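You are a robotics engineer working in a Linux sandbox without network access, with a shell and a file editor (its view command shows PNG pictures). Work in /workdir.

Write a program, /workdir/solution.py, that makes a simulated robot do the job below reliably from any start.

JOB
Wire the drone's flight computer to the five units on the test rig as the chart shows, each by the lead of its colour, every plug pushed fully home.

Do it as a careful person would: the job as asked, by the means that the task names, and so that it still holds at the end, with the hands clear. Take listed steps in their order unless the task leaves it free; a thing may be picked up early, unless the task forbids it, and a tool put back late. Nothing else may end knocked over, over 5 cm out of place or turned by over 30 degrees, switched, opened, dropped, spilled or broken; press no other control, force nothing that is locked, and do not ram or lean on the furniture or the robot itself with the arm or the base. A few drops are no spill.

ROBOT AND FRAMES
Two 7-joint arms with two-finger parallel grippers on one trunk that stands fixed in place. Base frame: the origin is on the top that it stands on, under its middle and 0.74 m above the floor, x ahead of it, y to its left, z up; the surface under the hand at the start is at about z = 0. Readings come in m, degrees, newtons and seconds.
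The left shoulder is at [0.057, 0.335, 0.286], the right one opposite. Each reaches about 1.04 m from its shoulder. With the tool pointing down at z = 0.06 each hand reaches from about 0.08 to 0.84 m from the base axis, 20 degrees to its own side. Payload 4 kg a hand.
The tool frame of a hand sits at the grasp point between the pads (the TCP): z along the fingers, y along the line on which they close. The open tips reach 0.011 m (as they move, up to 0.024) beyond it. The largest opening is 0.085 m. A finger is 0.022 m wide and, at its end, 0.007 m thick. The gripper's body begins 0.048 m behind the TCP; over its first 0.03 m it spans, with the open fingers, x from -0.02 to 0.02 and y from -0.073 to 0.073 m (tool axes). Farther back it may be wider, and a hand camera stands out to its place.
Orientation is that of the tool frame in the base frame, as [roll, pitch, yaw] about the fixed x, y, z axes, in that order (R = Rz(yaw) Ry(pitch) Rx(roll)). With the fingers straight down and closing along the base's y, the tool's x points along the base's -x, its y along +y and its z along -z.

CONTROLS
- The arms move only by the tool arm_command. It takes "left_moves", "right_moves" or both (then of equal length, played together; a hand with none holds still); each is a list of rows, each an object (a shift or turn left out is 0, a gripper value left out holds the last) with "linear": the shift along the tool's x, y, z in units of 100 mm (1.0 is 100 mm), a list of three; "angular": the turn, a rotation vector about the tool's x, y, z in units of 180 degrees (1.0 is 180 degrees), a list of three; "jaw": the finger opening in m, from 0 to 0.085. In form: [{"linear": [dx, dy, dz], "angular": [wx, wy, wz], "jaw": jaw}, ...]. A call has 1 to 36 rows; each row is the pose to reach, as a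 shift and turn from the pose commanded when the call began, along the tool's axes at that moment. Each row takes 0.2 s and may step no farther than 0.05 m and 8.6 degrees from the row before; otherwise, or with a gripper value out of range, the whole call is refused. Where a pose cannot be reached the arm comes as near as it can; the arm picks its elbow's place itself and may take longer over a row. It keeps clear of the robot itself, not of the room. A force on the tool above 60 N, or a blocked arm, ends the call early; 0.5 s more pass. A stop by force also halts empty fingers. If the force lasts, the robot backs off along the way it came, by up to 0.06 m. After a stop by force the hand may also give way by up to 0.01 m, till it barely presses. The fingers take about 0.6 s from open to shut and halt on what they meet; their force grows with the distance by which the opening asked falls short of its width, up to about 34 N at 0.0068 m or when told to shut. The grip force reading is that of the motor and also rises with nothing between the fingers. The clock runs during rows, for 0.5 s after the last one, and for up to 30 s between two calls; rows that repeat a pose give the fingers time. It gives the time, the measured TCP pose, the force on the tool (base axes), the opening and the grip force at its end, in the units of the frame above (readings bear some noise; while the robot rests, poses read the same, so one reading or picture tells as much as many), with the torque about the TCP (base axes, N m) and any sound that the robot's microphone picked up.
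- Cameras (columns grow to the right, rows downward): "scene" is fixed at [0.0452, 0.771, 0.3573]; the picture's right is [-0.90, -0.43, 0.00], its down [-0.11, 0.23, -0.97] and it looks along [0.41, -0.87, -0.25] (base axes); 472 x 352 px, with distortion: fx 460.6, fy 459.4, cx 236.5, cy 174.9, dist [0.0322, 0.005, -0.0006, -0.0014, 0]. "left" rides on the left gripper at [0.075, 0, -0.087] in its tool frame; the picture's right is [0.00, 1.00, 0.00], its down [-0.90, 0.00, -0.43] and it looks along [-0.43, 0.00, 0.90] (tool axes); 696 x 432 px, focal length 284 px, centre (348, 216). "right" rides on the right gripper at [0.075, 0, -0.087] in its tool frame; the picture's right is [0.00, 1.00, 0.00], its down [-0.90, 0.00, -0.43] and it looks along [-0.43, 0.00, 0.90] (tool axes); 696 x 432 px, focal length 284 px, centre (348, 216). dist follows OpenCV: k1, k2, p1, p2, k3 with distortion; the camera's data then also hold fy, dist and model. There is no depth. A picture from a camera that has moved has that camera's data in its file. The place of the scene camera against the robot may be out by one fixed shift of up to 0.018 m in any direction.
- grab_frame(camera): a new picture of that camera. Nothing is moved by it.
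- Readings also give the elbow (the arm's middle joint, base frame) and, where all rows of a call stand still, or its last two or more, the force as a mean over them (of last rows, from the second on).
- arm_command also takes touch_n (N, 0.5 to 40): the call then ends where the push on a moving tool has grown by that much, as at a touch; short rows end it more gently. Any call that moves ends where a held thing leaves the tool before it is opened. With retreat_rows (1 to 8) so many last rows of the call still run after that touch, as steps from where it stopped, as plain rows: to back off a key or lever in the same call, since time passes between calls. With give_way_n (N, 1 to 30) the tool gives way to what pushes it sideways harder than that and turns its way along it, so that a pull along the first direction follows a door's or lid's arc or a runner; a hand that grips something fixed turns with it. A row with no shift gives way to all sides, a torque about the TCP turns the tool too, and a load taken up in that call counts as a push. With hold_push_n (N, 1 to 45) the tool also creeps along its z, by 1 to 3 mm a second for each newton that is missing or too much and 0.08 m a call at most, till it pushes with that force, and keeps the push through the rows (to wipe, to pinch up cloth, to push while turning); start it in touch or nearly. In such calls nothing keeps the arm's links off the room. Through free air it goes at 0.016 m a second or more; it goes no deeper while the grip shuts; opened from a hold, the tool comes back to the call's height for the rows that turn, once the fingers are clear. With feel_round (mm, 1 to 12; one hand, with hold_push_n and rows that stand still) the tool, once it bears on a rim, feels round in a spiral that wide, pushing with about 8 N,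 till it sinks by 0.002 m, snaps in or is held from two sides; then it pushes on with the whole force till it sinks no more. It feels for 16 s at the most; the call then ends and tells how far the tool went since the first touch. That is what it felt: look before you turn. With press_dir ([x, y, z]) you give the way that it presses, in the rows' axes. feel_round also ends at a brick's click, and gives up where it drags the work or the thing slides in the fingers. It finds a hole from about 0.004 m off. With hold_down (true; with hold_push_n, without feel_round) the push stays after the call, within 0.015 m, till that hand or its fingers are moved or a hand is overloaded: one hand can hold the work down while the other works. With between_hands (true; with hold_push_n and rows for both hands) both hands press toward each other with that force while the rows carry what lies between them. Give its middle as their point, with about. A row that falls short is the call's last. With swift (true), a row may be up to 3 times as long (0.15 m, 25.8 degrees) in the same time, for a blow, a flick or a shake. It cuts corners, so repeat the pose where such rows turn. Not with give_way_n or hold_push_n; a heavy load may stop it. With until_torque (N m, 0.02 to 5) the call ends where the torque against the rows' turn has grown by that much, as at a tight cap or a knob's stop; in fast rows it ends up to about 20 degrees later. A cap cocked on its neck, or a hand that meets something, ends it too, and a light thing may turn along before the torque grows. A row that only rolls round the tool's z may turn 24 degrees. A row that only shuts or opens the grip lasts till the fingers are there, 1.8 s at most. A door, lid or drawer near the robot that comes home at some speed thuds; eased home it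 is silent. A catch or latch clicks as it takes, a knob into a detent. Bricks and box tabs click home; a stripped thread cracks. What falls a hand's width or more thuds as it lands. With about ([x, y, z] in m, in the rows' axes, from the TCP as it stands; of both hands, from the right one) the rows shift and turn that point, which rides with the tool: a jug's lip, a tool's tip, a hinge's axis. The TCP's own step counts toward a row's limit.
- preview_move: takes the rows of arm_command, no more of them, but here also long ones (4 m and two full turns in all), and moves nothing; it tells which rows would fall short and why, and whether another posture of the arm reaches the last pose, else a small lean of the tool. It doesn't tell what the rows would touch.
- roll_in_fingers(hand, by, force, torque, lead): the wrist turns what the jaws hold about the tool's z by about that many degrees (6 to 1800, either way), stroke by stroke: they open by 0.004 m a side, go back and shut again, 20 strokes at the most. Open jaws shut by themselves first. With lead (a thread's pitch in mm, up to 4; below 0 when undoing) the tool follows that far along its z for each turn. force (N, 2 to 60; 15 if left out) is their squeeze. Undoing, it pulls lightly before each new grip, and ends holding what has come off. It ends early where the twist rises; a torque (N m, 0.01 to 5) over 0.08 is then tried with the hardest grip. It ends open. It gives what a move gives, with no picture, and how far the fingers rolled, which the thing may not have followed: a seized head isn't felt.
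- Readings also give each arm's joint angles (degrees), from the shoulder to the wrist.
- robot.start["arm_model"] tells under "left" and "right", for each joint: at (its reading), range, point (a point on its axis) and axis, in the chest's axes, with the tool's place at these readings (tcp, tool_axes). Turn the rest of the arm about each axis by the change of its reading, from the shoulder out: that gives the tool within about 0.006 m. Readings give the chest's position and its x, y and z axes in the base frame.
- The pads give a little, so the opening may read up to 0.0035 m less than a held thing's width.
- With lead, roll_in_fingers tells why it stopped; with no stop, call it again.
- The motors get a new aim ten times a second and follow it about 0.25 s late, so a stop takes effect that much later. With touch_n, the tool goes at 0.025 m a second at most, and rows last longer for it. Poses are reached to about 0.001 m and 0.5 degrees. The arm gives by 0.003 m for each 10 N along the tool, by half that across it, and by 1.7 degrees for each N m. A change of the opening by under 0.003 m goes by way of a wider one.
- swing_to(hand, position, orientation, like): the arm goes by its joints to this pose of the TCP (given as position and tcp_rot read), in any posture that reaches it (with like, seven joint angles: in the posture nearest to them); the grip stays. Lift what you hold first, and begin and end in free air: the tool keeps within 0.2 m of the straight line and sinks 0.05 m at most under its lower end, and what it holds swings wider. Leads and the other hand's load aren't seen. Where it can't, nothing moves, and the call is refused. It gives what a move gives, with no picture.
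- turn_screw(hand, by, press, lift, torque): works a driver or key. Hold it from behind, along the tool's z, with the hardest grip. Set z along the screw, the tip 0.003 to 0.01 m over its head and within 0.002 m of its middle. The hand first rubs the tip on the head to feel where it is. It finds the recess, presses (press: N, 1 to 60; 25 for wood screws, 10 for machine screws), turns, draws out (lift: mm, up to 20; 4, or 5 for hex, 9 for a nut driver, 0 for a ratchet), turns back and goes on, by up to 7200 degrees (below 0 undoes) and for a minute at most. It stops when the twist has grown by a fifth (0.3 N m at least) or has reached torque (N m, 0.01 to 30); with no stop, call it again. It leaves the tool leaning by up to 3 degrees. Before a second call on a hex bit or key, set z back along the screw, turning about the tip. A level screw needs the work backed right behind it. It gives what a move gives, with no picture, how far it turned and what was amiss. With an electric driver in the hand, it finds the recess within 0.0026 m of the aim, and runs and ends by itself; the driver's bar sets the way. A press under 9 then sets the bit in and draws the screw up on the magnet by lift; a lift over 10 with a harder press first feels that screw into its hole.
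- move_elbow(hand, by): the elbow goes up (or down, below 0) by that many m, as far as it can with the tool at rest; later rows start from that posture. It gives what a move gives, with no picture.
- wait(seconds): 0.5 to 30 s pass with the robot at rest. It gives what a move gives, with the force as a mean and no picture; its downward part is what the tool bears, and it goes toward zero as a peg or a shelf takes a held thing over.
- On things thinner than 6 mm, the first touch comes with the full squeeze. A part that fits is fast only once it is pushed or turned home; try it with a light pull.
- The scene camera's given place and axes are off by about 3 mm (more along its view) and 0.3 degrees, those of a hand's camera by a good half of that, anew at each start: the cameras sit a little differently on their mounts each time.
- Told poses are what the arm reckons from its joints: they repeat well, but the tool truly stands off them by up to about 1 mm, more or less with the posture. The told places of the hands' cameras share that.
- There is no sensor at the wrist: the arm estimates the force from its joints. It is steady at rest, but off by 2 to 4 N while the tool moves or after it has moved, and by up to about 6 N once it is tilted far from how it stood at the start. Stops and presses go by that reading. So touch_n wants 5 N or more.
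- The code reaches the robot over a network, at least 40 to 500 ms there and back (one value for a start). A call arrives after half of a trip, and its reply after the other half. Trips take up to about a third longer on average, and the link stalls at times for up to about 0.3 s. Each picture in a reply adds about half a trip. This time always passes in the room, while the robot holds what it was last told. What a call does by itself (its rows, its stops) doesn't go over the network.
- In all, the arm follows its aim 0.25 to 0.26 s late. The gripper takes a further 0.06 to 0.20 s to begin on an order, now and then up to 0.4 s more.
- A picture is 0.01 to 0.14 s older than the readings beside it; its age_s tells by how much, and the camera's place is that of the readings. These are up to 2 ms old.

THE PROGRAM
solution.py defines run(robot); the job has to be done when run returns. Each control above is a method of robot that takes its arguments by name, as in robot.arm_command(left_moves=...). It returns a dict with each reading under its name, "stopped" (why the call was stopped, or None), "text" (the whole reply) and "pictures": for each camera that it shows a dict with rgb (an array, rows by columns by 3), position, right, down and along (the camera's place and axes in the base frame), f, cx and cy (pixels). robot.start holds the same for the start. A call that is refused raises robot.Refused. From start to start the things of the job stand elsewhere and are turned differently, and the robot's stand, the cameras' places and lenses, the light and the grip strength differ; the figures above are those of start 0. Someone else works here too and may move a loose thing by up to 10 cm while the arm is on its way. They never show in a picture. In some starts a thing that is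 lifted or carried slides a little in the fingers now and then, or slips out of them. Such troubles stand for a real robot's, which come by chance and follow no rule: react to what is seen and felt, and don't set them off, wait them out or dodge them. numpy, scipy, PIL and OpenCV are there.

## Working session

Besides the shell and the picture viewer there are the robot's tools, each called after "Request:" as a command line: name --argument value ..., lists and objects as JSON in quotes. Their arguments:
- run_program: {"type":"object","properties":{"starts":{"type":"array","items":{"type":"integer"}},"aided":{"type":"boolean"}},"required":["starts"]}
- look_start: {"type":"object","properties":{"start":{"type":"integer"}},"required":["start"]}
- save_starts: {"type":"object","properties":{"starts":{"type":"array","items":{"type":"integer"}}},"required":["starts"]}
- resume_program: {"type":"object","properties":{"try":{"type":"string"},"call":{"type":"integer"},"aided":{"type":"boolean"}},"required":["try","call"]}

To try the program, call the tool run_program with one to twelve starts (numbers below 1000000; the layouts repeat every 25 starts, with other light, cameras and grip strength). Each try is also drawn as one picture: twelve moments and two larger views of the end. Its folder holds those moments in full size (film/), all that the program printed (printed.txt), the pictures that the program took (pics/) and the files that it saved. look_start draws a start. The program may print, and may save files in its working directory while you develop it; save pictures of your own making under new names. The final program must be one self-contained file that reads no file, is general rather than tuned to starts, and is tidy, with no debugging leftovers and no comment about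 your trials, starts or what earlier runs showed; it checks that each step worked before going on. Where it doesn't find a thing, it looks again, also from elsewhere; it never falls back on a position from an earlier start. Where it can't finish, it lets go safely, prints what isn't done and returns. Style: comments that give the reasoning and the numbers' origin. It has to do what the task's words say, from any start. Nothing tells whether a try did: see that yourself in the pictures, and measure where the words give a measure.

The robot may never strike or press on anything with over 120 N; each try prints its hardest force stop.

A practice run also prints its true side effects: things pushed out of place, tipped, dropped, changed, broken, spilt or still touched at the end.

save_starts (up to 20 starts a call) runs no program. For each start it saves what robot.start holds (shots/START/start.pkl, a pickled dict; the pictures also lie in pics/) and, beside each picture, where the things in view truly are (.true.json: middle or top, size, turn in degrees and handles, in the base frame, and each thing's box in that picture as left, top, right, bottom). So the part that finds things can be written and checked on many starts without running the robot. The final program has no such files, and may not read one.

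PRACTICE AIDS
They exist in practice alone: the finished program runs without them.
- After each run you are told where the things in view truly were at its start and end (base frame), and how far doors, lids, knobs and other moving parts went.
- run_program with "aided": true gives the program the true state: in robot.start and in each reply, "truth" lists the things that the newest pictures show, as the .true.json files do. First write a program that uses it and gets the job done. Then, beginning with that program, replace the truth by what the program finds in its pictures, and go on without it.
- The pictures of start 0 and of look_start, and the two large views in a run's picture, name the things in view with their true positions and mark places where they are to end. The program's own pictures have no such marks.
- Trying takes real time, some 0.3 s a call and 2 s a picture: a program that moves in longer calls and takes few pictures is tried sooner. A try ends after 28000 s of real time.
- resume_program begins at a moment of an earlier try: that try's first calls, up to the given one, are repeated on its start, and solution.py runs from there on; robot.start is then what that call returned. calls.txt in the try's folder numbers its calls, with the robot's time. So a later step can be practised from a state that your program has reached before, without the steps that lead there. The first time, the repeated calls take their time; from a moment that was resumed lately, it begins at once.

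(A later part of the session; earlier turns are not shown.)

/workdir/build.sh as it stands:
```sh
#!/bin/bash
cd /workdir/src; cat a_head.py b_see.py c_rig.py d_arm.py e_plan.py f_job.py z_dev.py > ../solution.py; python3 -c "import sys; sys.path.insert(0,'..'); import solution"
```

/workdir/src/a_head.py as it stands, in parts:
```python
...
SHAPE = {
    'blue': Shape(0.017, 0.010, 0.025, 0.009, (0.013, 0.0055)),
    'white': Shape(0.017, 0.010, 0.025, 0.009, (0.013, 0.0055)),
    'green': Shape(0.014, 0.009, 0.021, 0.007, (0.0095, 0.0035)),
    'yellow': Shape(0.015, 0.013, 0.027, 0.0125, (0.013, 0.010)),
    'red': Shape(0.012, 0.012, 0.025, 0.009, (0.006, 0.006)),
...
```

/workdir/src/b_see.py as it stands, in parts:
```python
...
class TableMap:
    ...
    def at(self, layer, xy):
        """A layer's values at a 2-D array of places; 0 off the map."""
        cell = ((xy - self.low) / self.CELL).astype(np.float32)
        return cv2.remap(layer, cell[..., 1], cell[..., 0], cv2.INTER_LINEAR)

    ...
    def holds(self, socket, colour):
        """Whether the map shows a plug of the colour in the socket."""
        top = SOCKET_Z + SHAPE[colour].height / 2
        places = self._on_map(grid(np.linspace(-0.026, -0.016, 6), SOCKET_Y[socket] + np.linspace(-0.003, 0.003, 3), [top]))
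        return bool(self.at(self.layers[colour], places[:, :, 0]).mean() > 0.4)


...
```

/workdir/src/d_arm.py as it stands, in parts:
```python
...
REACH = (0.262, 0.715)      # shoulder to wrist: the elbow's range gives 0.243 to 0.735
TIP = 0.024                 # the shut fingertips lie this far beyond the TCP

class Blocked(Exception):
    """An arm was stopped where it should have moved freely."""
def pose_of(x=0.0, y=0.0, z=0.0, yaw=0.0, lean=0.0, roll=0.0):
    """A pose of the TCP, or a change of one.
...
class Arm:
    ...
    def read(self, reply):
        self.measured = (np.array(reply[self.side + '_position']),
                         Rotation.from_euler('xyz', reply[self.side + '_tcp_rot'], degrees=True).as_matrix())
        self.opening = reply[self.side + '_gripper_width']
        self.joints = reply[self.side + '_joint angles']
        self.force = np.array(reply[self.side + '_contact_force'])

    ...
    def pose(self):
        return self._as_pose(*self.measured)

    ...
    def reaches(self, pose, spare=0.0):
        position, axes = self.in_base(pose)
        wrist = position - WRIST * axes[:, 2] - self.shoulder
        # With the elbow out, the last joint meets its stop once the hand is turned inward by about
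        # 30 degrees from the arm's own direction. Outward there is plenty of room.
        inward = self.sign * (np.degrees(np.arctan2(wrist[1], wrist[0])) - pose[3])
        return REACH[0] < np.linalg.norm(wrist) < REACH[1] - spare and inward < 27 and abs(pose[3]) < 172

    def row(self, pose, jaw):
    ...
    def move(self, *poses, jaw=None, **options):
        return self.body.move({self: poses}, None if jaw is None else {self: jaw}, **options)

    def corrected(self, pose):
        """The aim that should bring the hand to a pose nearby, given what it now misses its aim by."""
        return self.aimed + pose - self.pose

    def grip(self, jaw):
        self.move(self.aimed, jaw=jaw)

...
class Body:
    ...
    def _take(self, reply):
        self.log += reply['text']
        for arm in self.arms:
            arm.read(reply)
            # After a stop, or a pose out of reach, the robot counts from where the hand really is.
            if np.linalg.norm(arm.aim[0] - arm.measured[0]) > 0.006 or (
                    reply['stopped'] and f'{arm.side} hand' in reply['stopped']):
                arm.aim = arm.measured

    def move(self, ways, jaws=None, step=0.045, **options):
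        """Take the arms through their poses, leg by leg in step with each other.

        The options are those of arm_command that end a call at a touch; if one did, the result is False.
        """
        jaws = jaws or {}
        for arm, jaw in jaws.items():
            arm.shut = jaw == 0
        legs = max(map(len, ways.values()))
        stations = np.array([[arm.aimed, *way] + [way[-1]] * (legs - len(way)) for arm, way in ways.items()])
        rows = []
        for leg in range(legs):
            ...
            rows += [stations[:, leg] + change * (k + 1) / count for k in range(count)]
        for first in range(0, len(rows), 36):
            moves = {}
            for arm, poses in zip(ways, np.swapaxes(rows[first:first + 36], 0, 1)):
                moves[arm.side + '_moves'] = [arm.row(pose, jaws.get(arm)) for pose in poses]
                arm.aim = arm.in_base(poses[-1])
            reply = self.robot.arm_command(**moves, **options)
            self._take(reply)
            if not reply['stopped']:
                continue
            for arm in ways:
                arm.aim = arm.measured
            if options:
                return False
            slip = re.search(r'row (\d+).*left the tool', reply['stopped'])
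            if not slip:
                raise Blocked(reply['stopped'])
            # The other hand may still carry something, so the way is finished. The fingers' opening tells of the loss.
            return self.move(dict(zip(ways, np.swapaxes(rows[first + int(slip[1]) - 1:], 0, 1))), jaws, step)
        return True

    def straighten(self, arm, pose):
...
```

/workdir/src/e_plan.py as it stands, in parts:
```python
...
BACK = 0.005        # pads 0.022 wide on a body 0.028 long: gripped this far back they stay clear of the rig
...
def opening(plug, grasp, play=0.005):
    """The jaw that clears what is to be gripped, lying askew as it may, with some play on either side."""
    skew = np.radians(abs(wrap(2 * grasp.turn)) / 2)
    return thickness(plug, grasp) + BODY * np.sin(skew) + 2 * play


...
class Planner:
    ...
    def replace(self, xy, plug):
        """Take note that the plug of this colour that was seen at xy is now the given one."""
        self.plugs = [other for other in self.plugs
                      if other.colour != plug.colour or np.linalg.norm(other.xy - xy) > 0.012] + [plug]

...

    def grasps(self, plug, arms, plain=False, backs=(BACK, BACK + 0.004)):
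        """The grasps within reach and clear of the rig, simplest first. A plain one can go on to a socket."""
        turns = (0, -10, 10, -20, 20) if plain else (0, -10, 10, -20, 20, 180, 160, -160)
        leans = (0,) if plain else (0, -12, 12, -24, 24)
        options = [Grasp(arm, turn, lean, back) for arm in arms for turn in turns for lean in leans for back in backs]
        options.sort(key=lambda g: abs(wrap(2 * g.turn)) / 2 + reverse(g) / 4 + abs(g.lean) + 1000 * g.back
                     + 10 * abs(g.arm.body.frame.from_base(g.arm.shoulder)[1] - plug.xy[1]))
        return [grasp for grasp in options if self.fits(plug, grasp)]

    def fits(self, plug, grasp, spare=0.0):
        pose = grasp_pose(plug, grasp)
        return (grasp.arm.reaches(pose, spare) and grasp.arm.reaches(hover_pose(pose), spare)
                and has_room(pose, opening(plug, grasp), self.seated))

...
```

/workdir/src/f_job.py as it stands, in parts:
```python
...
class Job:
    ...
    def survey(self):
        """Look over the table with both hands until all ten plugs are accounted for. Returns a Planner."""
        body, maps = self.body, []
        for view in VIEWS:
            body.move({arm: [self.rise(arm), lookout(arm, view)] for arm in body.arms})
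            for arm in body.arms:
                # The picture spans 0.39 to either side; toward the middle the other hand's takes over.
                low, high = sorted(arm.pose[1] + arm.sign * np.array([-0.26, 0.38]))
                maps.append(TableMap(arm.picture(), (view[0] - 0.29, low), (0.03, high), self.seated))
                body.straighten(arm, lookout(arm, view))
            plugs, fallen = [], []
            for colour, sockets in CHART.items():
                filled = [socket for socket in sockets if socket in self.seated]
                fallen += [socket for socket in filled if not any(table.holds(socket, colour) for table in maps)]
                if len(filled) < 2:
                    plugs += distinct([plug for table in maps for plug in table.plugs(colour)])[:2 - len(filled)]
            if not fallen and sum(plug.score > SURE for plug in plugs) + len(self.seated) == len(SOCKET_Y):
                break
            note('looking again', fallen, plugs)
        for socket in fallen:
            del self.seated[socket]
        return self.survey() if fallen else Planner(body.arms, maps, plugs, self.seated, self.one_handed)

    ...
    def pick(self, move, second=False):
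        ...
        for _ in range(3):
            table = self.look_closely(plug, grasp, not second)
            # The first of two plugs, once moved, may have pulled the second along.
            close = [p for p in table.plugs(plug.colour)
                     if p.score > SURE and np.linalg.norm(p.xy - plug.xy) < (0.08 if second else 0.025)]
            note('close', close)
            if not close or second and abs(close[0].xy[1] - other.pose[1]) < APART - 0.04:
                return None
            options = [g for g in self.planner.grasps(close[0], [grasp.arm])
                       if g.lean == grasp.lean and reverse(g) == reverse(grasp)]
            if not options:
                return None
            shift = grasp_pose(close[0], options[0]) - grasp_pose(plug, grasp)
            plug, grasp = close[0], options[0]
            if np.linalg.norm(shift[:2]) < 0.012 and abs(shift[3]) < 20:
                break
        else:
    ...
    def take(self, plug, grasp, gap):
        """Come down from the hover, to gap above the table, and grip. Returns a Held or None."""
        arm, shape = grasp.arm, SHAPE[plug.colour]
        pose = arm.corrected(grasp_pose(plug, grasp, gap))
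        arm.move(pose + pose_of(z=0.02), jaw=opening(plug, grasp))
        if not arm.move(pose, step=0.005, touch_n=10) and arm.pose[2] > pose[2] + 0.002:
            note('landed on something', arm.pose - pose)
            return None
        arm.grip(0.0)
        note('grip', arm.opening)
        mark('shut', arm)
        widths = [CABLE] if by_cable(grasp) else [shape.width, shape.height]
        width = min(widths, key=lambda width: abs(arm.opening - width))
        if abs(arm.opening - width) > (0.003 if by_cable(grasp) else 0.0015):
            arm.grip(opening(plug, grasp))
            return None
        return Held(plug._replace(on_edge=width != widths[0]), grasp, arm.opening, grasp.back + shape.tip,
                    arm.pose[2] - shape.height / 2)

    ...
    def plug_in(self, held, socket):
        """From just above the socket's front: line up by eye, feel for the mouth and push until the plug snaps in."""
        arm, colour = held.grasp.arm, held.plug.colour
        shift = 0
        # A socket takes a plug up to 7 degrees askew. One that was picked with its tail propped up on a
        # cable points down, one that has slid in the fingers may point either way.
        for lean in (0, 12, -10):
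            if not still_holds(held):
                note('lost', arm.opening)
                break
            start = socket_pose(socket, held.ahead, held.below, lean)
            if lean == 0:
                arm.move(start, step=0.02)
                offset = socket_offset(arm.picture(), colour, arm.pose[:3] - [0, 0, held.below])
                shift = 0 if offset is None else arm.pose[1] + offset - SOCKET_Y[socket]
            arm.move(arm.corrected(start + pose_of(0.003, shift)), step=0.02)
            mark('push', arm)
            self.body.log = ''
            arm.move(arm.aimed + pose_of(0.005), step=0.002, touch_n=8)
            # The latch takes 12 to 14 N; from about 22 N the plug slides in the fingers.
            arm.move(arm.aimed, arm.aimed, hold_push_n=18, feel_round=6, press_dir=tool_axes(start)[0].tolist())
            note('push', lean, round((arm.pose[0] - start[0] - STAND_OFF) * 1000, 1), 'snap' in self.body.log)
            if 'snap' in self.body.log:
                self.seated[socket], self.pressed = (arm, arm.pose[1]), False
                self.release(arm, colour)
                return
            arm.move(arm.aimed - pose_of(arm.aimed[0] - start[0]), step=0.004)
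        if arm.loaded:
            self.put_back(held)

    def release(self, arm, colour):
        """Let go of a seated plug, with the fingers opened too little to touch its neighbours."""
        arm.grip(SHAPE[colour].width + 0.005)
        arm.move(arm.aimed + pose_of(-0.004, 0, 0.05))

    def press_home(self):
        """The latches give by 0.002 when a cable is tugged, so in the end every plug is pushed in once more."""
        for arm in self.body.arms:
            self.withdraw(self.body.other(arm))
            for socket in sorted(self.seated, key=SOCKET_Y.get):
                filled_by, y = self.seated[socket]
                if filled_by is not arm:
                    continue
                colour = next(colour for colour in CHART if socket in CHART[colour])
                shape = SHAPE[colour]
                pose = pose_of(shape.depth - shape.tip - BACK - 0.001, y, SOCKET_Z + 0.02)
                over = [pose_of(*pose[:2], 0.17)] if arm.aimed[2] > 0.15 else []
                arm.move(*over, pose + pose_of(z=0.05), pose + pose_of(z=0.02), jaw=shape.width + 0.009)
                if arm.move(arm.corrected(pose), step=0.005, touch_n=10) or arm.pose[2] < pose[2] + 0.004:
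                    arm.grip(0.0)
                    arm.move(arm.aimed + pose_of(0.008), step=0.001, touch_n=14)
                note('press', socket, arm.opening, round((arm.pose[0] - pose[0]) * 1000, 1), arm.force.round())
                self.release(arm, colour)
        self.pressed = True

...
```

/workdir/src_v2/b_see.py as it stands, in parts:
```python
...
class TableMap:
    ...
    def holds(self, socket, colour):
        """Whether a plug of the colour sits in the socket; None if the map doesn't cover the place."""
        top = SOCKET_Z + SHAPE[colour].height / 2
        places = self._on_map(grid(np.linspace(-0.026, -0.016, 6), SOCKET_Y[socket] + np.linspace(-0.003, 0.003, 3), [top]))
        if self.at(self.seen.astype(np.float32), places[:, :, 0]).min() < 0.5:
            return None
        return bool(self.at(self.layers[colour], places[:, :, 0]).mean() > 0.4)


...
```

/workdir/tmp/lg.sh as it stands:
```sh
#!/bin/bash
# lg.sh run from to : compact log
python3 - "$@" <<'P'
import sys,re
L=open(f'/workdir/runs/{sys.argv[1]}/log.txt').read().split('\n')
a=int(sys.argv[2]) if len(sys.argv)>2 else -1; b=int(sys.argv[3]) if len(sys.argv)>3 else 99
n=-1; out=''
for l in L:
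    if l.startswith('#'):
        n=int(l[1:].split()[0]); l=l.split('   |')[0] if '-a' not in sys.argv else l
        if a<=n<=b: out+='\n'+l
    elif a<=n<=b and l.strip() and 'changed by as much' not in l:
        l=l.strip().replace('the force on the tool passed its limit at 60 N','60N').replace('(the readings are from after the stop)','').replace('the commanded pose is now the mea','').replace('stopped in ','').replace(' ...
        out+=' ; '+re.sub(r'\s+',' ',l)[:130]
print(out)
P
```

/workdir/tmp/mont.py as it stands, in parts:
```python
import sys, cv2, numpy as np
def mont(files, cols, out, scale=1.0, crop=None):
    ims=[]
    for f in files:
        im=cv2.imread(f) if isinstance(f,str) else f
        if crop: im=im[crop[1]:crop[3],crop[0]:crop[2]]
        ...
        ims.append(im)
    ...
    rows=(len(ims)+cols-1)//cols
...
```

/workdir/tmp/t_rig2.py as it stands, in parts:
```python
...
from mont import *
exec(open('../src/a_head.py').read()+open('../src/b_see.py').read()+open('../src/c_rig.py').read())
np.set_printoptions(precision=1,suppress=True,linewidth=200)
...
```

View /workdir/tmp/m1.png

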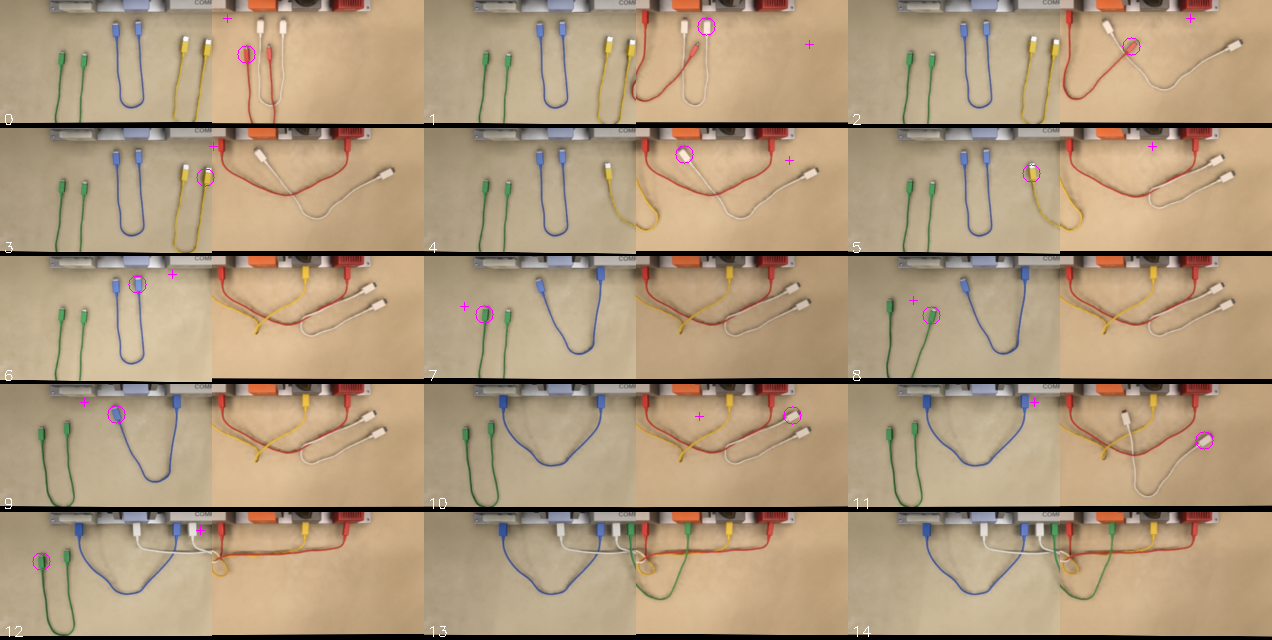

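```bash
cd /workdir; python3 - <<'E'
def sub(path, old, new, count=1):
    s=open(path).read(); assert old in s, (path, old); open(path,'w').write(s.replace(old,new,count))
sub('src/d_arm.py','''        return REACH[0] < np.linalg.norm(wrist) < REACH[1] - spare and inward < 27 and abs(pose[3]) < 172
''','''        # The robot keeps the TCP 0.13 and the hand's camera 0.09 from the columns that carry the shoulders.
        columns = np.array([arm.shoulder[:2] for arm in self.body.arms])
        room = min(np.linalg.norm(columns - position[:2], axis=1).min() - 0.14,
                   np.linalg.norm(columns - (position + axes @ CAMERA)[:2], axis=1).min() - 0.10)
        return (REACH[0] < np.linalg.norm(wrist) < REACH[1] - spare and room > spare / 2
                and inward < 27 and abs(pose[3]) < 172)
''')
sub('src/d_arm.py','''TIP = 0.024 ''','''CAMERA = (0.075, 0, -0.087)  # the hand's camera, in the tool's axes
TIP = 0.024 ''')
s=open('src/d_arm.py').read()
a=s.index("            if not reply['stopped']:\n"); b=s.index("        return True\n",a)
s=s[:a]+'''            # A call also ends early at a row that is out of reach, and where a held thing slips out.
            early = re.search(r'row (\\d+).*(left the tool|short by)', reply['text'])
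            if reply['stopped'] or early:
                for arm in ways:
                    arm.aim = arm.measured
                if options:
                    return False
                if not early:
                    raise Blocked(reply['stopped'])
                # The rest of the way is still gone: the other hand may carry something.
                rest = rows[min(first + int(early[1]), len(rows) - ('left the tool' in early[0])):]
                return bool(rest) and self.move(dict(zip(ways, np.swapaxes(rest, 0, 1))), jaws, step)
'''+s[b:]
s=s.replace("The options are those of arm_command that end a call at a touch; if one did, the result is False.","The options are those of arm_command that end a call at a touch. False if the way's end wasn't reached.")
open('src/d_arm.py','w').write(s)

sub('src/b_see.py','''        """Whether the map shows a plug of the colour in the socket."""
''','''        """Whether a plug of the colour sits in the socket; None if the map doesn't cover the place."""
''')
sub('src/b_see.py','''        return bool(self.at(self.layers[colour], places[:, :, 0]).mean() > 0.4)''','''        if self.at(self.seen.astype(np.float32), places[:, :, 0]).min() < 0.5:
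            return None
        return bool(self.at(self.layers[colour], places[:, :, 0]).mean() > 0.4)''')
sub('src/f_job.py','''                fallen += [socket for socket in filled if not any(table.holds(socket, colour) for table in maps)]
''','''                fallen += [socket for socket in filled
                           if {table.holds(socket, colour) for table in maps} - {None} == {False}]
''')
sub('src/f_job.py','''        arm.move(pose + pose_of(z=0.02), jaw=opening(plug, grasp))
        if not arm.move(pose, step=0.005, touch_n=10) and arm.pose[2] > pose[2] + 0.002:
''','''        if not arm.move(pose + pose_of(z=0.02), jaw=opening(plug, grasp)):
            return None
        if not arm.move(pose, step=0.005, touch_n=10) and arm.pose[2] > pose[2] + 0.002:
''')
sub('src/f_job.py','''            arm.move(arm.corrected(start + pose_of(0.003, shift)), step=0.02)
''','''            if not arm.move(arm.corrected(start + pose_of(0.003, shift)), step=0.02):
                break
''')
E
./build.sh; sed -n '/def move(self, ways/,/def straighten/p' src/d_arm.py; grep -h 'out of reach' runs/*/log.txt | sed 's/[0-9]\+/N/g' | cut -c1-200 | sort | uniq -c | sort -rn | head -5; cd tmp; python3 t_plan.py 2>&1 | cut -c1-200 | awk '{print $1,$2,$3}' | tr '\n' ';'
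```

```text
    def move(self, ways, jaws=None, step=0.045, **options):
        """Take the arms through their poses, leg by leg in step with each other.

        The options are those of arm_command that end a call at a touch. False if the way's end wasn't reached.
        """
        jaws = jaws or {}
        for arm, jaw in jaws.items():
            arm.shut = jaw == 0
        legs = max(map(len, ways.values()))
        stations = np.array([[arm.aimed, *way] + [way[-1]] * (legs - len(way)) for arm, way in ways.items()])
        rows = []
        for leg in range(legs):
            change = stations[:, leg + 1] - stations[:, leg]
            # A row may go 0.05 m and 8.6 degrees at most.
            count = int(np.ceil(max(1, np.linalg.norm(change[:, :3], axis=1).max() / step,
                                    np.linalg.norm(change[:, 3:], axis=1).max() / 7)))
            rows += [stations[:, leg] + change * (k + 1) / count for k in range(count)]
        for first in range(0, len(rows), 36):
            moves = {}
            for arm, poses in zip(ways, np.swapaxes(rows[first:first + 36], 0, 1)):
                moves[arm.side + '_moves'] = [arm.row(pose, jaws.get(arm)) for pose in poses]
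                arm.aim = arm.in_base(poses[-1])
            reply = self.robot.arm_command(**moves, **options)
            self._take(reply)
            # A call also ends early at a row that is out of reach, and where a held thing slips out.
            early = re.search(r'row (\d+).*(left the tool|short by)', reply['text'])
            if reply['stopped'] or early:
                for arm in ways:
                    arm.aim = arm.measured
                if options:
                    return False
                if not early:
                    raise Blocked(reply['stopped'])
                # The rest of the way is still gone: the other hand may carry something.
                rest = rows[min(first + int(early[1]), len(rows) - ('left the tool' in early[0])):]
                return bool(rest) and self.move(dict(zip(ways, np.swapaxes(rest, 0, 1))), jaws, step)
        return True

    def straighten(self, arm, pose):
     15     ! cN left hand out of reach, approached as far as the arm can: row N (row N: the arm would meet the other arm; short by N.N m and N.N degrees)
      7     ! cN left hand out of reach, approached as far as the arm can: row N (row N: joint N, N at its end (N is at the shoulder); short by N.N m and N.N degrees)
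      5     ! cN right hand out of reach, approached as far as the arm can: row N (row N: joint N, N at its end (N is at the shoulder); short by N.N m and N.N degrees)
      3     ! cN left hand out of reach, approached as far as the arm can: row N (row N: the arm would meet the robot's body; short by N.N m and N.N degrees)
      2     ! cN left hand out of reach, approached as far as the arm can: row N (row N: joint N, N, N at its end (N is at the shoulder); short by N.N m and N.N degrees)
0 15 10;1 14 10;2 15 10;3 13 10;4 12 10;5 13 10;6 13 10;7 15 10;8 15 10;9 15 10;10 15 10;11 14 10;12 12 10;14 12 10;15 13 10;16 14 10;17 12 10;18 15 10;19 15 10;20 15 10;21 13 10;22 13 10;23 13 10;24 14 10;
```

```bash
cd /workdir; python3 - <<'E'
s=open('src/d_arm.py').read()
a=s.index("            # A call also ends early"); b=s.index("        return True\n",a)
s=s[:a]+'''            reached = rows[first:first + 36][-1]
            if not reply['stopped'] and all(np.linalg.norm((arm.pose - pose)[:3]) < 0.006 for arm, pose in zip(ways, reached)):
                continue
            for arm in ways:
                arm.aim = arm.measured
            if options:
                return False
            # A call also ends at a row that is out of reach, and where a held thing slips out. The rest
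            # of the way is then still gone, since the other hand may carry something.
            ended = re.search(r'row (\\d+).*(left the tool|short by)', reply['text'])
            if not ended:
                raise Blocked(reply['stopped'] or 'a hand did not arrive')
            rest = rows[min(first + int(ended[1]), len(rows) - (ended[2] == 'left the tool')):]
            return bool(rest) and self.move(dict(zip(ways, np.swapaxes(rest, 0, 1))), jaws, step)
'''+s[b:]
open('src/d_arm.py','w').write(s)
E
./build.sh
```

```text
(no output)
```

Request:
run_program --starts '[110,111,112,114,115,117]' --aided true

```text
start 110: the program ran to its end; ended at 526 s after 332 calls; force stops 0; side effects: none; picture: runs/017_start110/film.png
truly, at the start (base frame, m): blue lead middle [0.181, 0.077, 0.003]; blue plug middle [0.298, 0.119, 0.005], turned -79.0 degrees; blue plug middle [0.29, 0.067, 0.005], turned -80.0 degrees; white lead middle [0.159, -0.252, 0.003]; white plug middle [0.277, -0.259, 0.005], turned -107.0 degrees; white plug middle [0.26, -0.313, 0.005], turned -107.0 degrees; green lead middle [0.246, 0.258, 0.002]; green plug middle [0.363, 0.26, 0.005], turned -103.0 degrees; green plug middle [0.35, 0.206, 0.005], turned -103.0 degrees; yellow lead middle [0.229, -0.003, 0.003]; yellow plug middle [0.347, -0.009, 0.007], turned -105.0 degrees; yellow plug middle [0.333, -0.064, 0.007], turned -108.0 degrees; red lead middle [0.306, -0.149, 0.003]; red plug middle [0.424, -0.141, 0.006], turned -100.0 degrees; red plug middle [0.414, -0.196, 0.006], turned -100.0 degrees; wiring chart middle [0.658, -0.036, 0.133], turned -88.0 degrees
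truly, at the end (base frame, m): blue lead middle [0.334, 0.17, 0.019]; blue plug middle [0.434, 0.28, 0.037], turned -90.0 degrees; blue plug middle [0.434, 0.058, 0.035], turned -91.0 degrees; white lead middle [0.324, 0.089, 0.021]; white plug middle [0.434, 0.15, 0.037], turned -90.0 degrees; white plug middle [0.434, 0.024, 0.037], turned -90.0 degrees; green lead middle [0.328, -0.093, 0.02]; green plug middle [0.434, -0.01, 0.036], turned -90.0 degrees; green plug middle [0.434, -0.175, 0.037], turned -91.0 degrees; yellow lead middle [0.336, -0.157, 0.02]; yellow plug middle [0.437, -0.044, 0.037], turned -90.0 degrees; yellow plug middle [0.437, -0.27, 0.036], turned -90.0 degrees; red lead middle [0.352, -0.221, 0.02]; red plug middle [0.434, -0.078, 0.037], turned -89.0 degrees; red plug middle [0.434, -0.365, 0.037], turned -90.0 degrees; wiring chart middle [0.658, -0.036, 0.133], turned -88.0 degrees
truly, parts that move: stapler arm turns from 0 (shut) to 9 (open) degrees: -0 at the start, -0 to -0 on the way, -0 at the end
Interrupted: a hand did not arrive
Interrupted: a hand did not arrive
Interrupted: a hand did not arrive
cycles 17 t 525.6

start 111: the program ran to its end; ended at 606 s after 394 calls; force stops 0; side effects: none; picture: runs/017_start111/film.png
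truly, at the start (base frame, m): blue lead middle [0.211, 0.171, 0.004]; blue plug middle [0.288, 0.262, 0.005], turned -56.0 degrees; blue plug middle [0.336, 0.185, 0.006], turned -71.0 degrees; white lead middle [0.294, -0.274, 0.003]; white plug middle [0.407, -0.239, 0.005], turned -86.0 degrees; white plug middle [0.41, -0.295, 0.005], turned -86.0 degrees; green lead middle [0.277, 0.35, 0.002]; green plug middle [0.385, 0.393, 0.005], turned -82.0 degrees; green plug middle [0.393, 0.338, 0.005], turned -82.0 degrees; yellow lead middle [0.287, 0.132, 0.003]; yellow plug middle [0.395, 0.08, 0.007], turned -129.0 degrees; yellow plug middle [0.361, 0.036, 0.007], turned -129.0 degrees; red lead middle [0.276, -0.053, 0.003]; red plug middle [0.389, -0.087, 0.006], turned -120.0 degrees; red plug middle [0.361, -0.135, 0.006], turned -120.0 degrees; wiring chart middle [0.652, 0.042, 0.133], turned -89.0 degrees
truly, at the end (base frame, m): blue lead middle [0.335, 0.219, 0.019]; blue plug middle [0.434, 0.33, 0.036], turned -90.0 degrees; blue plug middle [0.434, 0.108, 0.036], turned -90.0 degrees; white lead middle [0.323, 0.138, 0.018]; white plug middle [0.434, 0.2, 0.036], turned -90.0 degrees; white plug middle [0.434, 0.074, 0.035], turned -89.0 degrees; green lead middle [0.328, -0.043, 0.02]; green plug middle [0.434, 0.04, 0.037], turned -90.0 degrees; green plug middle [0.434, -0.125, 0.036], turned -90.0 degrees; yellow lead middle [0.336, -0.107, 0.019]; yellow plug middle [0.437, 0.006, 0.036], turned -90.0 degrees; yellow plug middle [0.437, -0.22, 0.036], turned -90.0 degrees; red lead middle [0.353, -0.171, 0.019]; red plug middle [0.434, -0.028, 0.036], turned -90.0 degrees; red plug middle [0.434, -0.315, 0.036], turned -90.0 degrees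; wiring chart middle [0.652, 0.042, 0.133], turned -89.0 degrees
truly, parts that move: stapler arm turns from 0 (shut) to 9 (open) degrees: -0 at the start, -0 to -0 on the way, -0 at the end
Interrupted: a hand did not arrive
Interrupted: a hand did not arrive
Interrupted: a hand did not arrive
cycles 17 t 605.0

start 112: the program ran to its end; ended at 487 s after 291 calls; force stops 0; side effects: none; picture: runs/017_start112/film.png
truly, at the start (base frame, m): blue lead middle [0.191, 0.133, 0.003]; blue plug middle [0.309, 0.136, 0.005], turned -102.0 degrees; blue plug middle [0.297, 0.082, 0.005], turned -102.0 degrees; white lead middle [0.215, -0.342, 0.003]; white plug middle [0.332, -0.325, 0.005], turned -96.0 degrees; white plug middle [0.326, -0.381, 0.005], turned -96.0 degrees; green lead middle [0.259, 0.318, 0.002]; green plug middle [0.366, 0.272, 0.005], turned -127.0 degrees; green plug middle [0.332, 0.228, 0.005], turned -127.0 degrees; yellow lead middle [0.189, -0.022, 0.003]; yellow plug middle [0.302, 0.018, 0.007], turned -84.0 degrees; yellow plug middle [0.307, -0.038, 0.007], turned -84.0 degrees; red lead middle [0.245, -0.151, 0.003]; red plug middle [0.363, -0.161, 0.006], turned -109.0 degrees; red plug middle [0.344, -0.214, 0.006], turned -109.0 degrees; wiring chart middle [0.607, -0.055, 0.133], turned -90.0 degrees
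truly, at the end (base frame, m): blue lead middle [0.285, 0.12, 0.02]; blue plug middle [0.384, 0.23, 0.037], turned -90.0 degrees; blue plug middle [0.384, 0.008, 0.036], turned -91.0 degrees; white lead middle [0.274, 0.036, 0.02]; white plug middle [0.384, 0.1, 0.037], turned -90.0 degrees; white plug middle [0.384, -0.026, 0.037], turned -90.0 degrees; green lead middle [0.278, -0.143, 0.02]; green plug middle [0.384, -0.06, 0.037], turned -90.0 degrees; green plug middle [0.384, -0.225, 0.036], turned -91.0 degrees; yellow lead middle [0.286, -0.207, 0.02]; yellow plug middle [0.387, -0.094, 0.037], turned -90.0 degrees; yellow plug middle [0.387, -0.32, 0.037], turned -91.0 degrees; red lead middle [0.302, -0.271, 0.02]; red plug middle [0.384, -0.128, 0.037], turned -89.0 degrees; red plug middle [0.384, -0.415, 0.037], turned -90.0 degrees; wiring chart middle [0.607, -0.055, 0.133], turned -90.0 degrees
truly, parts that move: stapler arm turns from 0 (shut) to 9 (open) degrees: -0 at the start, -0 to -0 on the way, -0 at the end
Interrupted: a hand did not arrive
Interrupted: a hand did not arrive
Interrupted: a hand did not arrive
cycles 14 t 485.9

start 114: the program ran to its end; ended at 450 s after 286 calls; force stops 0; side effects: none; picture: runs/017_start114/film.png
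truly, at the start (base frame, m): blue lead middle [0.213, 0.08, 0.003]; blue plug middle [0.321, 0.125, 0.005], turned -81.0 degrees; blue plug middle [0.33, 0.07, 0.005], turned -81.0 degrees; white lead middle [0.228, -0.315, 0.003]; white plug middle [0.34, -0.352, 0.005], turned -122.0 degrees; white plug middle [0.31, -0.4, 0.005], turned -122.0 degrees; green lead middle [0.192, 0.239, 0.002]; green plug middle [0.309, 0.236, 0.005], turned -105.0 degrees; green plug middle [0.294, 0.182, 0.005], turned -105.0 degrees; yellow lead middle [0.281, -0.065, 0.003]; yellow plug middle [0.388, -0.011, 0.007], turned -77.0 degrees; yellow plug middle [0.401, -0.065, 0.007], turned -77.0 degrees; red lead middle [0.31, -0.221, 0.003]; red plug middle [0.424, -0.194, 0.006], turned -91.0 degrees; red plug middle [0.424, -0.25, 0.006], turned -91.0 degrees; wiring chart middle [0.662, -0.02, 0.133], turned -91.0 degrees
truly, at the end (base frame, m): blue lead middle [0.335, 0.12, 0.02]; blue plug middle [0.434, 0.23, 0.037], turned -90.0 degrees; blue plug middle [0.434, 0.008, 0.036], turned -91.0 degrees; white lead middle [0.324, 0.038, 0.021]; white plug middle [0.434, 0.1, 0.037], turned -90.0 degrees; white plug middle [0.434, -0.026, 0.037], turned -90.0 degrees; green lead middle [0.328, -0.143, 0.019]; green plug middle [0.434, -0.06, 0.037], turned -90.0 degrees; green plug middle [0.434, -0.225, 0.035], turned -90.0 degrees; yellow lead middle [0.336, -0.207, 0.019]; yellow plug middle [0.437, -0.094, 0.036], turned -90.0 degrees; yellow plug middle [0.437, -0.32, 0.036], turned -90.0 degrees; red lead middle [0.352, -0.271, 0.02]; red plug middle [0.434, -0.128, 0.037], turned -89.0 degrees; red plug middle [0.434, -0.415, 0.037], turned -91.0 degrees; wiring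 chart middle [0.662, -0.02, 0.133], turned -91.0 degrees
truly, parts that move: stapler arm turns from 0 (shut) to 9 (open) degrees: -0 at the start, -0 to -0 on the way, -0 at the end
Interrupted: a hand did not arrive
Interrupted: a hand did not arrive
Interrupted: a hand did not arrive
cycles 14 t 449.5

start 115: the program ran to its end; ended at 506 s after 331 calls; force stops 0; side effects: none; picture: runs/017_start115/film.png
truly, at the start (base frame, m): blue lead middle [0.248, 0.146, 0.003]; blue plug middle [0.362, 0.175, 0.005], turned -89.0 degrees; blue plug middle [0.362, 0.119, 0.005], turned -89.0 degrees; white lead middle [0.207, -0.31, 0.003]; white plug middle [0.322, -0.284, 0.005], turned -91.0 degrees; white plug middle [0.32, -0.34, 0.005], turned -91.0 degrees; green lead middle [0.206, 0.368, 0.002]; green plug middle [0.318, 0.334, 0.005], turned -121.0 degrees; green plug middle [0.289, 0.286, 0.005], turned -121.0 degrees; yellow lead middle [0.233, -0.006, 0.003]; yellow plug middle [0.322, 0.078, 0.007], turned -59.0 degrees; yellow plug middle [0.347, 0.027, 0.007], turned -60.0 degrees; red lead middle [0.163, -0.117, 0.003]; red plug middle [0.279, -0.1, 0.006], turned -91.0 degrees; red plug middle [0.275, -0.141, 0.006], turned -94.0 degrees; wiring chart middle [0.609, -0.03, 0.133], turned -90.0 degrees
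truly, at the end (base frame, m): blue lead middle [0.285, 0.17, 0.018]; blue plug middle [0.384, 0.28, 0.037], turned -90.0 degrees; blue plug middle [0.384, 0.058, 0.035], turned -90.0 degrees; white lead middle [0.274, 0.089, 0.019]; white plug middle [0.384, 0.15, 0.036], turned -90.0 degrees; white plug middle [0.384, 0.024, 0.036], turned -90.0 degrees; green lead middle [0.278, -0.092, 0.019]; green plug middle [0.384, -0.01, 0.036], turned -90.0 degrees; green plug middle [0.384, -0.174, 0.036], turned -92.0 degrees; yellow lead middle [0.286, -0.157, 0.02]; yellow plug middle [0.387, -0.044, 0.037], turned -90.0 degrees; yellow plug middle [0.387, -0.27, 0.037], turned -90.0 degrees; red lead middle [0.302, -0.221, 0.02]; red plug middle [0.384, -0.078, 0.037], turned -89.0 degrees; red plug middle [0.384, -0.365, 0.037], turned -91.0 degrees; wiring chart middle [0.609, -0.03, 0.133], turned -90.0 degrees
truly, parts that move: stapler arm turns from 0 (shut) to 9 (open) degrees: -0 at the start, -0 to -0 on the way, -0 at the end
Interrupted: a hand did not arrive
Interrupted: a hand did not arrive
Interrupted: a hand did not arrive
cycles 16 t 505.6

start 117: the program ran to its end; ended at 420 s after 290 calls; force stops 0; side effects: none; picture: runs/017_start117/film.png
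truly, at the start (base frame, m): blue lead middle [0.191, 0.095, 0.003]; blue plug middle [0.308, 0.076, 0.005], turned -113.0 degrees; blue plug middle [0.286, 0.024, 0.005], turned -113.0 degrees; white lead middle [0.222, -0.347, 0.003]; white plug middle [0.319, -0.281, 0.005], turned -69.0 degrees; white plug middle [0.339, -0.333, 0.005], turned -69.0 degrees; green lead middle [0.263, 0.213, 0.002]; green plug middle [0.345, 0.296, 0.005], turned -59.0 degrees; green plug middle [0.374, 0.248, 0.005], turned -59.0 degrees; yellow lead middle [0.234, -0.043, 0.003]; yellow plug middle [0.352, -0.022, 0.007], turned -93.0 degrees; yellow plug middle [0.349, -0.078, 0.007], turned -93.0 degrees; red lead middle [0.253, -0.208, 0.003]; red plug middle [0.356, -0.15, 0.006], turned -75.0 degrees; red plug middle [0.371, -0.204, 0.006], turned -75.0 degrees; wiring chart middle [0.6, -0.087, 0.133], turned -90.0 degrees
truly, at the end (base frame, m): blue lead middle [0.284, 0.12, 0.02]; blue plug middle [0.384, 0.23, 0.037], turned -90.0 degrees; blue plug middle [0.384, 0.008, 0.036], turned -92.0 degrees; white lead middle [0.274, 0.036, 0.02]; white plug middle [0.384, 0.1, 0.037], turned -90.0 degrees; white plug middle [0.384, -0.026, 0.037], turned -90.0 degrees; green lead middle [0.278, -0.142, 0.02]; green plug middle [0.384, -0.06, 0.037], turned -90.0 degrees; green plug middle [0.384, -0.224, 0.036], turned -92.0 degrees; yellow lead middle [0.286, -0.207, 0.019]; yellow plug middle [0.387, -0.094, 0.036], turned -90.0 degrees; yellow plug middle [0.387, -0.32, 0.037], turned -91.0 degrees; red lead middle [0.302, -0.271, 0.02]; red plug middle [0.384, -0.128, 0.037], turned -89.0 degrees; red plug middle [0.384, -0.415, 0.037], turned -90.0 degrees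; wiring chart middle [0.6, -0.087, 0.133], turned -90.0 degrees
truly, parts that move: stapler arm turns from 0 (shut) to 9 (open) degrees: -0 at the start, -0 to -0 on the way, -0 at the end
Interrupted: a hand did not arrive
Interrupted: a hand did not arrive
Interrupted: a hand did not arrive
cycles 14 t 419.9
```

```bash
cd /workdir; tail -12 runs/017_start117/log.txt | cut -c1-200; tail -22 runs/017_start117/calls.txt | tr '\n' ';'; for s in 110 111 112 114 115 117; do echo == $s; grep -h 'swung\|out of reach\|looking again\|one hand\|lost\|False\|covered\|landed\|pop\|thud\|left the\|draw\|Interr' runs/017_start$s/log.txt | cut -c1-170;  done
```

```text
    socket -0.8 1.2 -0.7 0.85
    J 25 52 -46 94 45 54 92
    push true [ 2.7  0.  -1.6] tilt 90 yaw 0
    ! c254 the left: [0.006, 0.0005, 0.001]
    push 0 9.2 True
#12 t=366 c259 none   | 
    press LAN 0.0152 1.2 [-12.   0.   4.]
#13 t=382 c269 none   | 
    press LAN 0.0152 0.2 [-14.   1.   4.]
#14 t=399 c279 none   | 
    press LAN 0.0152 0.2 [-15.   5.   4.]
END b0.384/88 b0.384/90 w0.384/88 w0.384/89 g0.384/88 g0.384/90 y0.387/90 y0.387/89 r0.384/88 r0.384/88
269 382.7 s grab_frame;270 385.9 s arm_command;271 388.1 s arm_command;272 389.7 s arm_command;273 391.0 s arm_command;274 393.2 s arm_command;275 394.9 s arm_command;276 395.9 s arm_command;277 399.1 s arm_command;278 399.2 s grab_frame;279 399.5 s grab_frame;280 401.8 s arm_command;281 404.2 s arm_command;282 405.6 s arm_command;283 406.9 s arm_command;284 409.1 s arm_command;285 410.6 s arm_command;286 411.6 s arm_command;287 416.4 s arm_command;288 419.9 s arm_command;289 420.1 s grab_frame;290 420.3 s grab_frame;== 110
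    swung left [-70.7 40.8 -83.2 77.8 40.8 94.7 148.9]
== 111
    swung right [-70.5 40.8 -83.2 77.7 40.8 94.9 148.6]
    draw out b(-159,226,70|100) 0.03881 b(-155,202,20|100) 25
== 112
    swung right [-70.5 40.9 -83.1 77.4 40.6 95.1 149]
    ! c183 stopped in row 3 (right hand): the held thing left the tool; the commanded pose is now the measured one
== 114
    swung left [-70.6 40.9 -83.1 77.5 40.5 95 148.8]
== 115
== 117
    swung left [-70.7 40.6 -82.9 77.6 40.4 94.6 149.4]
```

```bash
cd /workdir; tmp/lg.sh 017_start112 | sed 's/ ; J [^;]*//g' | grep -A2 'held thing' | cut -c1-800; tmp/lg.sh 017_start111 | sed 's/ ; J [^;]*//g' | grep -B1 -A1 'draw out' | cut -c1-700; cd tmp;  python3 sv.py 017_start111 "range(0,15)" "k=0.0025"
```

```text
#9 t=278 c171 w(-78,-402,-4E|73) -> w(-170,-267,-40|100) r[0 -24 0.005] h0.095 ; close [w(-81,-400,-3|89)] ; grip 0.0173; shutT[ 2.5 -0.6 -5.2]t90y1 ; laidT[ 3.1 -0.8 -4.6]t90y1 ; ! c183 row 3 (right hand): the held thing left the tool; sured one
#10 t=302 c186 w(-113,-438,-24E|72) -> USB 2 r[0 0 0.005] h0.2 + w(-162,-273,7|84) -> RADIO l[0 0 0.005] h0.2 ; close [w(-113,-437,-26|100)] ; grip 0.0168; shutT[ 1. -0.2 -0.2]t90y0 ; close [w(-150,-275,44|68)] ; close [w(-148,-274,43|93)] ; grip 0.0173; shutT[ 1.8 0.2 -2. ]t90y1 ; socket 1.8 -1.4 -2.3 0.98; pushT[ 1.4 -0.5 -1.8]t90y0 ; ! c208 the left: [0.0073, -0.0002, 0.0009] ; push 0 11.5 True ; socket 0.6 0.2 -1.7 0.94; pushT[ 2.4 -0.2 0.2]t91y0 ; ! c218 the right: [0.0067, -0.0001, 0.001] ; push 0 12.1 True
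#11 t=366 c223 g(-78,398,8|87) -> USB-C l[0 0 0.005] h0.2 + g(-80,334,2|94) -> PILOT r[0 0 0.005] h0.2 ; close [g(-78,397,7|99)] ; grip 0.0139; shutT[ 1.3 -0.7 -0.4]t90y-1 ; close [g(-75,336,-36|99)] ; close [g(-76,335,-35|98)] ; grip 0.0139; shutT[ 1.4 0.5 -1. ]t90y1 ; socket 0.4 0.2 -1.5 0.74; pushT[ 0.6 -0.1 -1.4]t90y0 ; ! c245 the right: [0.0059, -0.0002, 0.0009] ; push 0 8.5 True ; socket 2.2 -1 -1.9 0.8; pushT[ 1.4 -0.2 -0.1]t90y0 ; ! c255 the left: [0.0061, 0.0002, 0.0009] ; push 0 8.4 True
#8 t=229 c153 b(-160,226,65|94) -> b(-140,202,20|100) r[0 0 0.005] h0.095 ; close [b(-156,228,67|97)]
#9 t=246 c163 b(-157,226,67|95) -> b(-140,202,20|100) r[0 0 0.005] h0.095 ; draw out b(-159,226,70|100) 0.03881 b(-155,202,20|100) 25 ; grip 0.0032
#10 t=270 c178 b(-173,227,69|95) -> b(-140,216,20|100) r[0 0 0.005] h0.095 ; close [b(-170,228,69|97)] ; grip 0.0168; shutT[ 1.5 -0.5 -0.5]t90y0 ; laidT[ 1.8 -0.6 0. ]t90y0
```

View /workdir/tmp/m1.png

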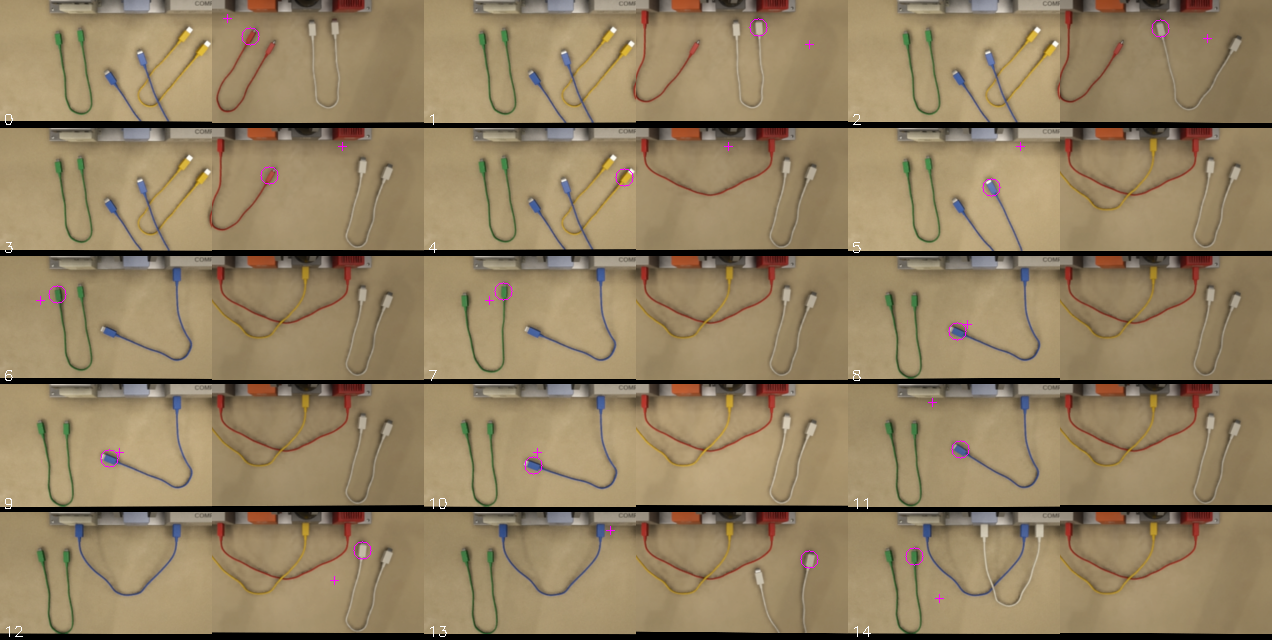

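```bash
cd /workdir; python3 - <<'E'
def sub(path, old, new, count=1):
    s=open(path).read(); assert old in s, (path, old); open(path,'w').write(s.replace(old,new,count))
sub('src/d_arm.py','''            if np.linalg.norm(arm.aim[0] - arm.measured[0]) > 0.006 or (
                    reply['stopped'] and f'{arm.side} hand' in reply['stopped']):
                arm.aim = arm.measured
''','''            if f'{arm.side} hand' in (reply['stopped'] or '') or f'{arm.side} hand out of reach' in reply['text']:
                arm.aim = arm.measured
''')
s=open('src/d_arm.py').read()
a=s.index("            reached = rows[first"); b=s.index("        return True\n",a)
s=s[:a]+'''            # A call also ends at a row that is out of reach, and where a held thing slips out.
            ended = re.search(r'row (\\d+).*(left the tool|short by)', reply['text'])
            if not reply['stopped'] and not ended:
                continue
            for arm in ways:
                arm.aim = arm.measured
            if options:
                return False
            if not ended:
                raise Blocked(reply['stopped'])
            # The rest of the way is still gone, since the other hand may carry something.
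            rest = rows[min(first + int(ended[1]), len(rows) - (ended[2] == 'left the tool')):]
            return bool(rest) and self.move(dict(zip(ways, np.swapaxes(rest, 0, 1))), jaws, step)
'''+s[b:]
open('src/d_arm.py','w').write(s)
sub('src/f_job.py','''        arm.grip(SHAPE[colour].width + 0.005)
''','''        arm.move(arm.pose, jaw=SHAPE[colour].width + 0.005)
''')
sub('src/f_job.py','arm.move(arm.aimed + pose_of(0.008), step=0.001, touch_n=14)','arm.move(arm.aimed + pose_of(0.014), step=0.001, touch_n=14)')
sub('src/e_plan.py','''    def grasps(self, plug, arms, plain=False, backs=(BACK, BACK + 0.004)):
        """The grasps within reach and clear of the rig, simplest first. A plain one can go on to a socket."""
''','''    def grasps(self, plug, arms, plain=False, backs=(BACK, BACK + 0.004), spare=0.006):
        """The grasps within reach and clear of the rig, simplest first. A plain one can go on to a socket.

        The reach to spare covers the error of a survey; a close look needs none.
        """
''')
sub('src/e_plan.py','if self.fits(plug, grasp)]','if self.fits(plug, grasp, spare)]')
sub('src/d_arm.py','REACH[0] < np.linalg.norm(wrist) <','REACH[0] + spare / 2 < np.linalg.norm(wrist) <')
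sub('src/f_job.py','self.planner.grasps(close[0], [grasp.arm])','self.planner.grasps(close[0], [grasp.arm], spare=0.0)')
E
grep -n 'REACH' src/*.py; ./build.sh; cd tmp; python3 t_plan.py 2>&1 | cut -c1-200 | awk '{print $1,$2,$3}' | tr '\n' ';'
```

```text
src/d_arm.py:7:REACH = (0.262, 0.715)      # shoulder to wrist: the elbow's range gives 0.243 to 0.735
src/d_arm.py:73:        return (REACH[0] + spare / 2 < np.linalg.norm(wrist) < REACH[1] - spare and room > spare / 2
0 15 10;1 14 10;2 15 10;3 13 10;4 12 10;5 13 10;6 14 10;7 15 10;8 15 10;9 15 10;10 15 10;11 14 10;12 12 10;14 12 10;15 13 10;16 14 10;17 12 10;18 15 10;19 15 10;20 15 10;21 13 10;22 13 10;23 13 10;24 14 10;
```

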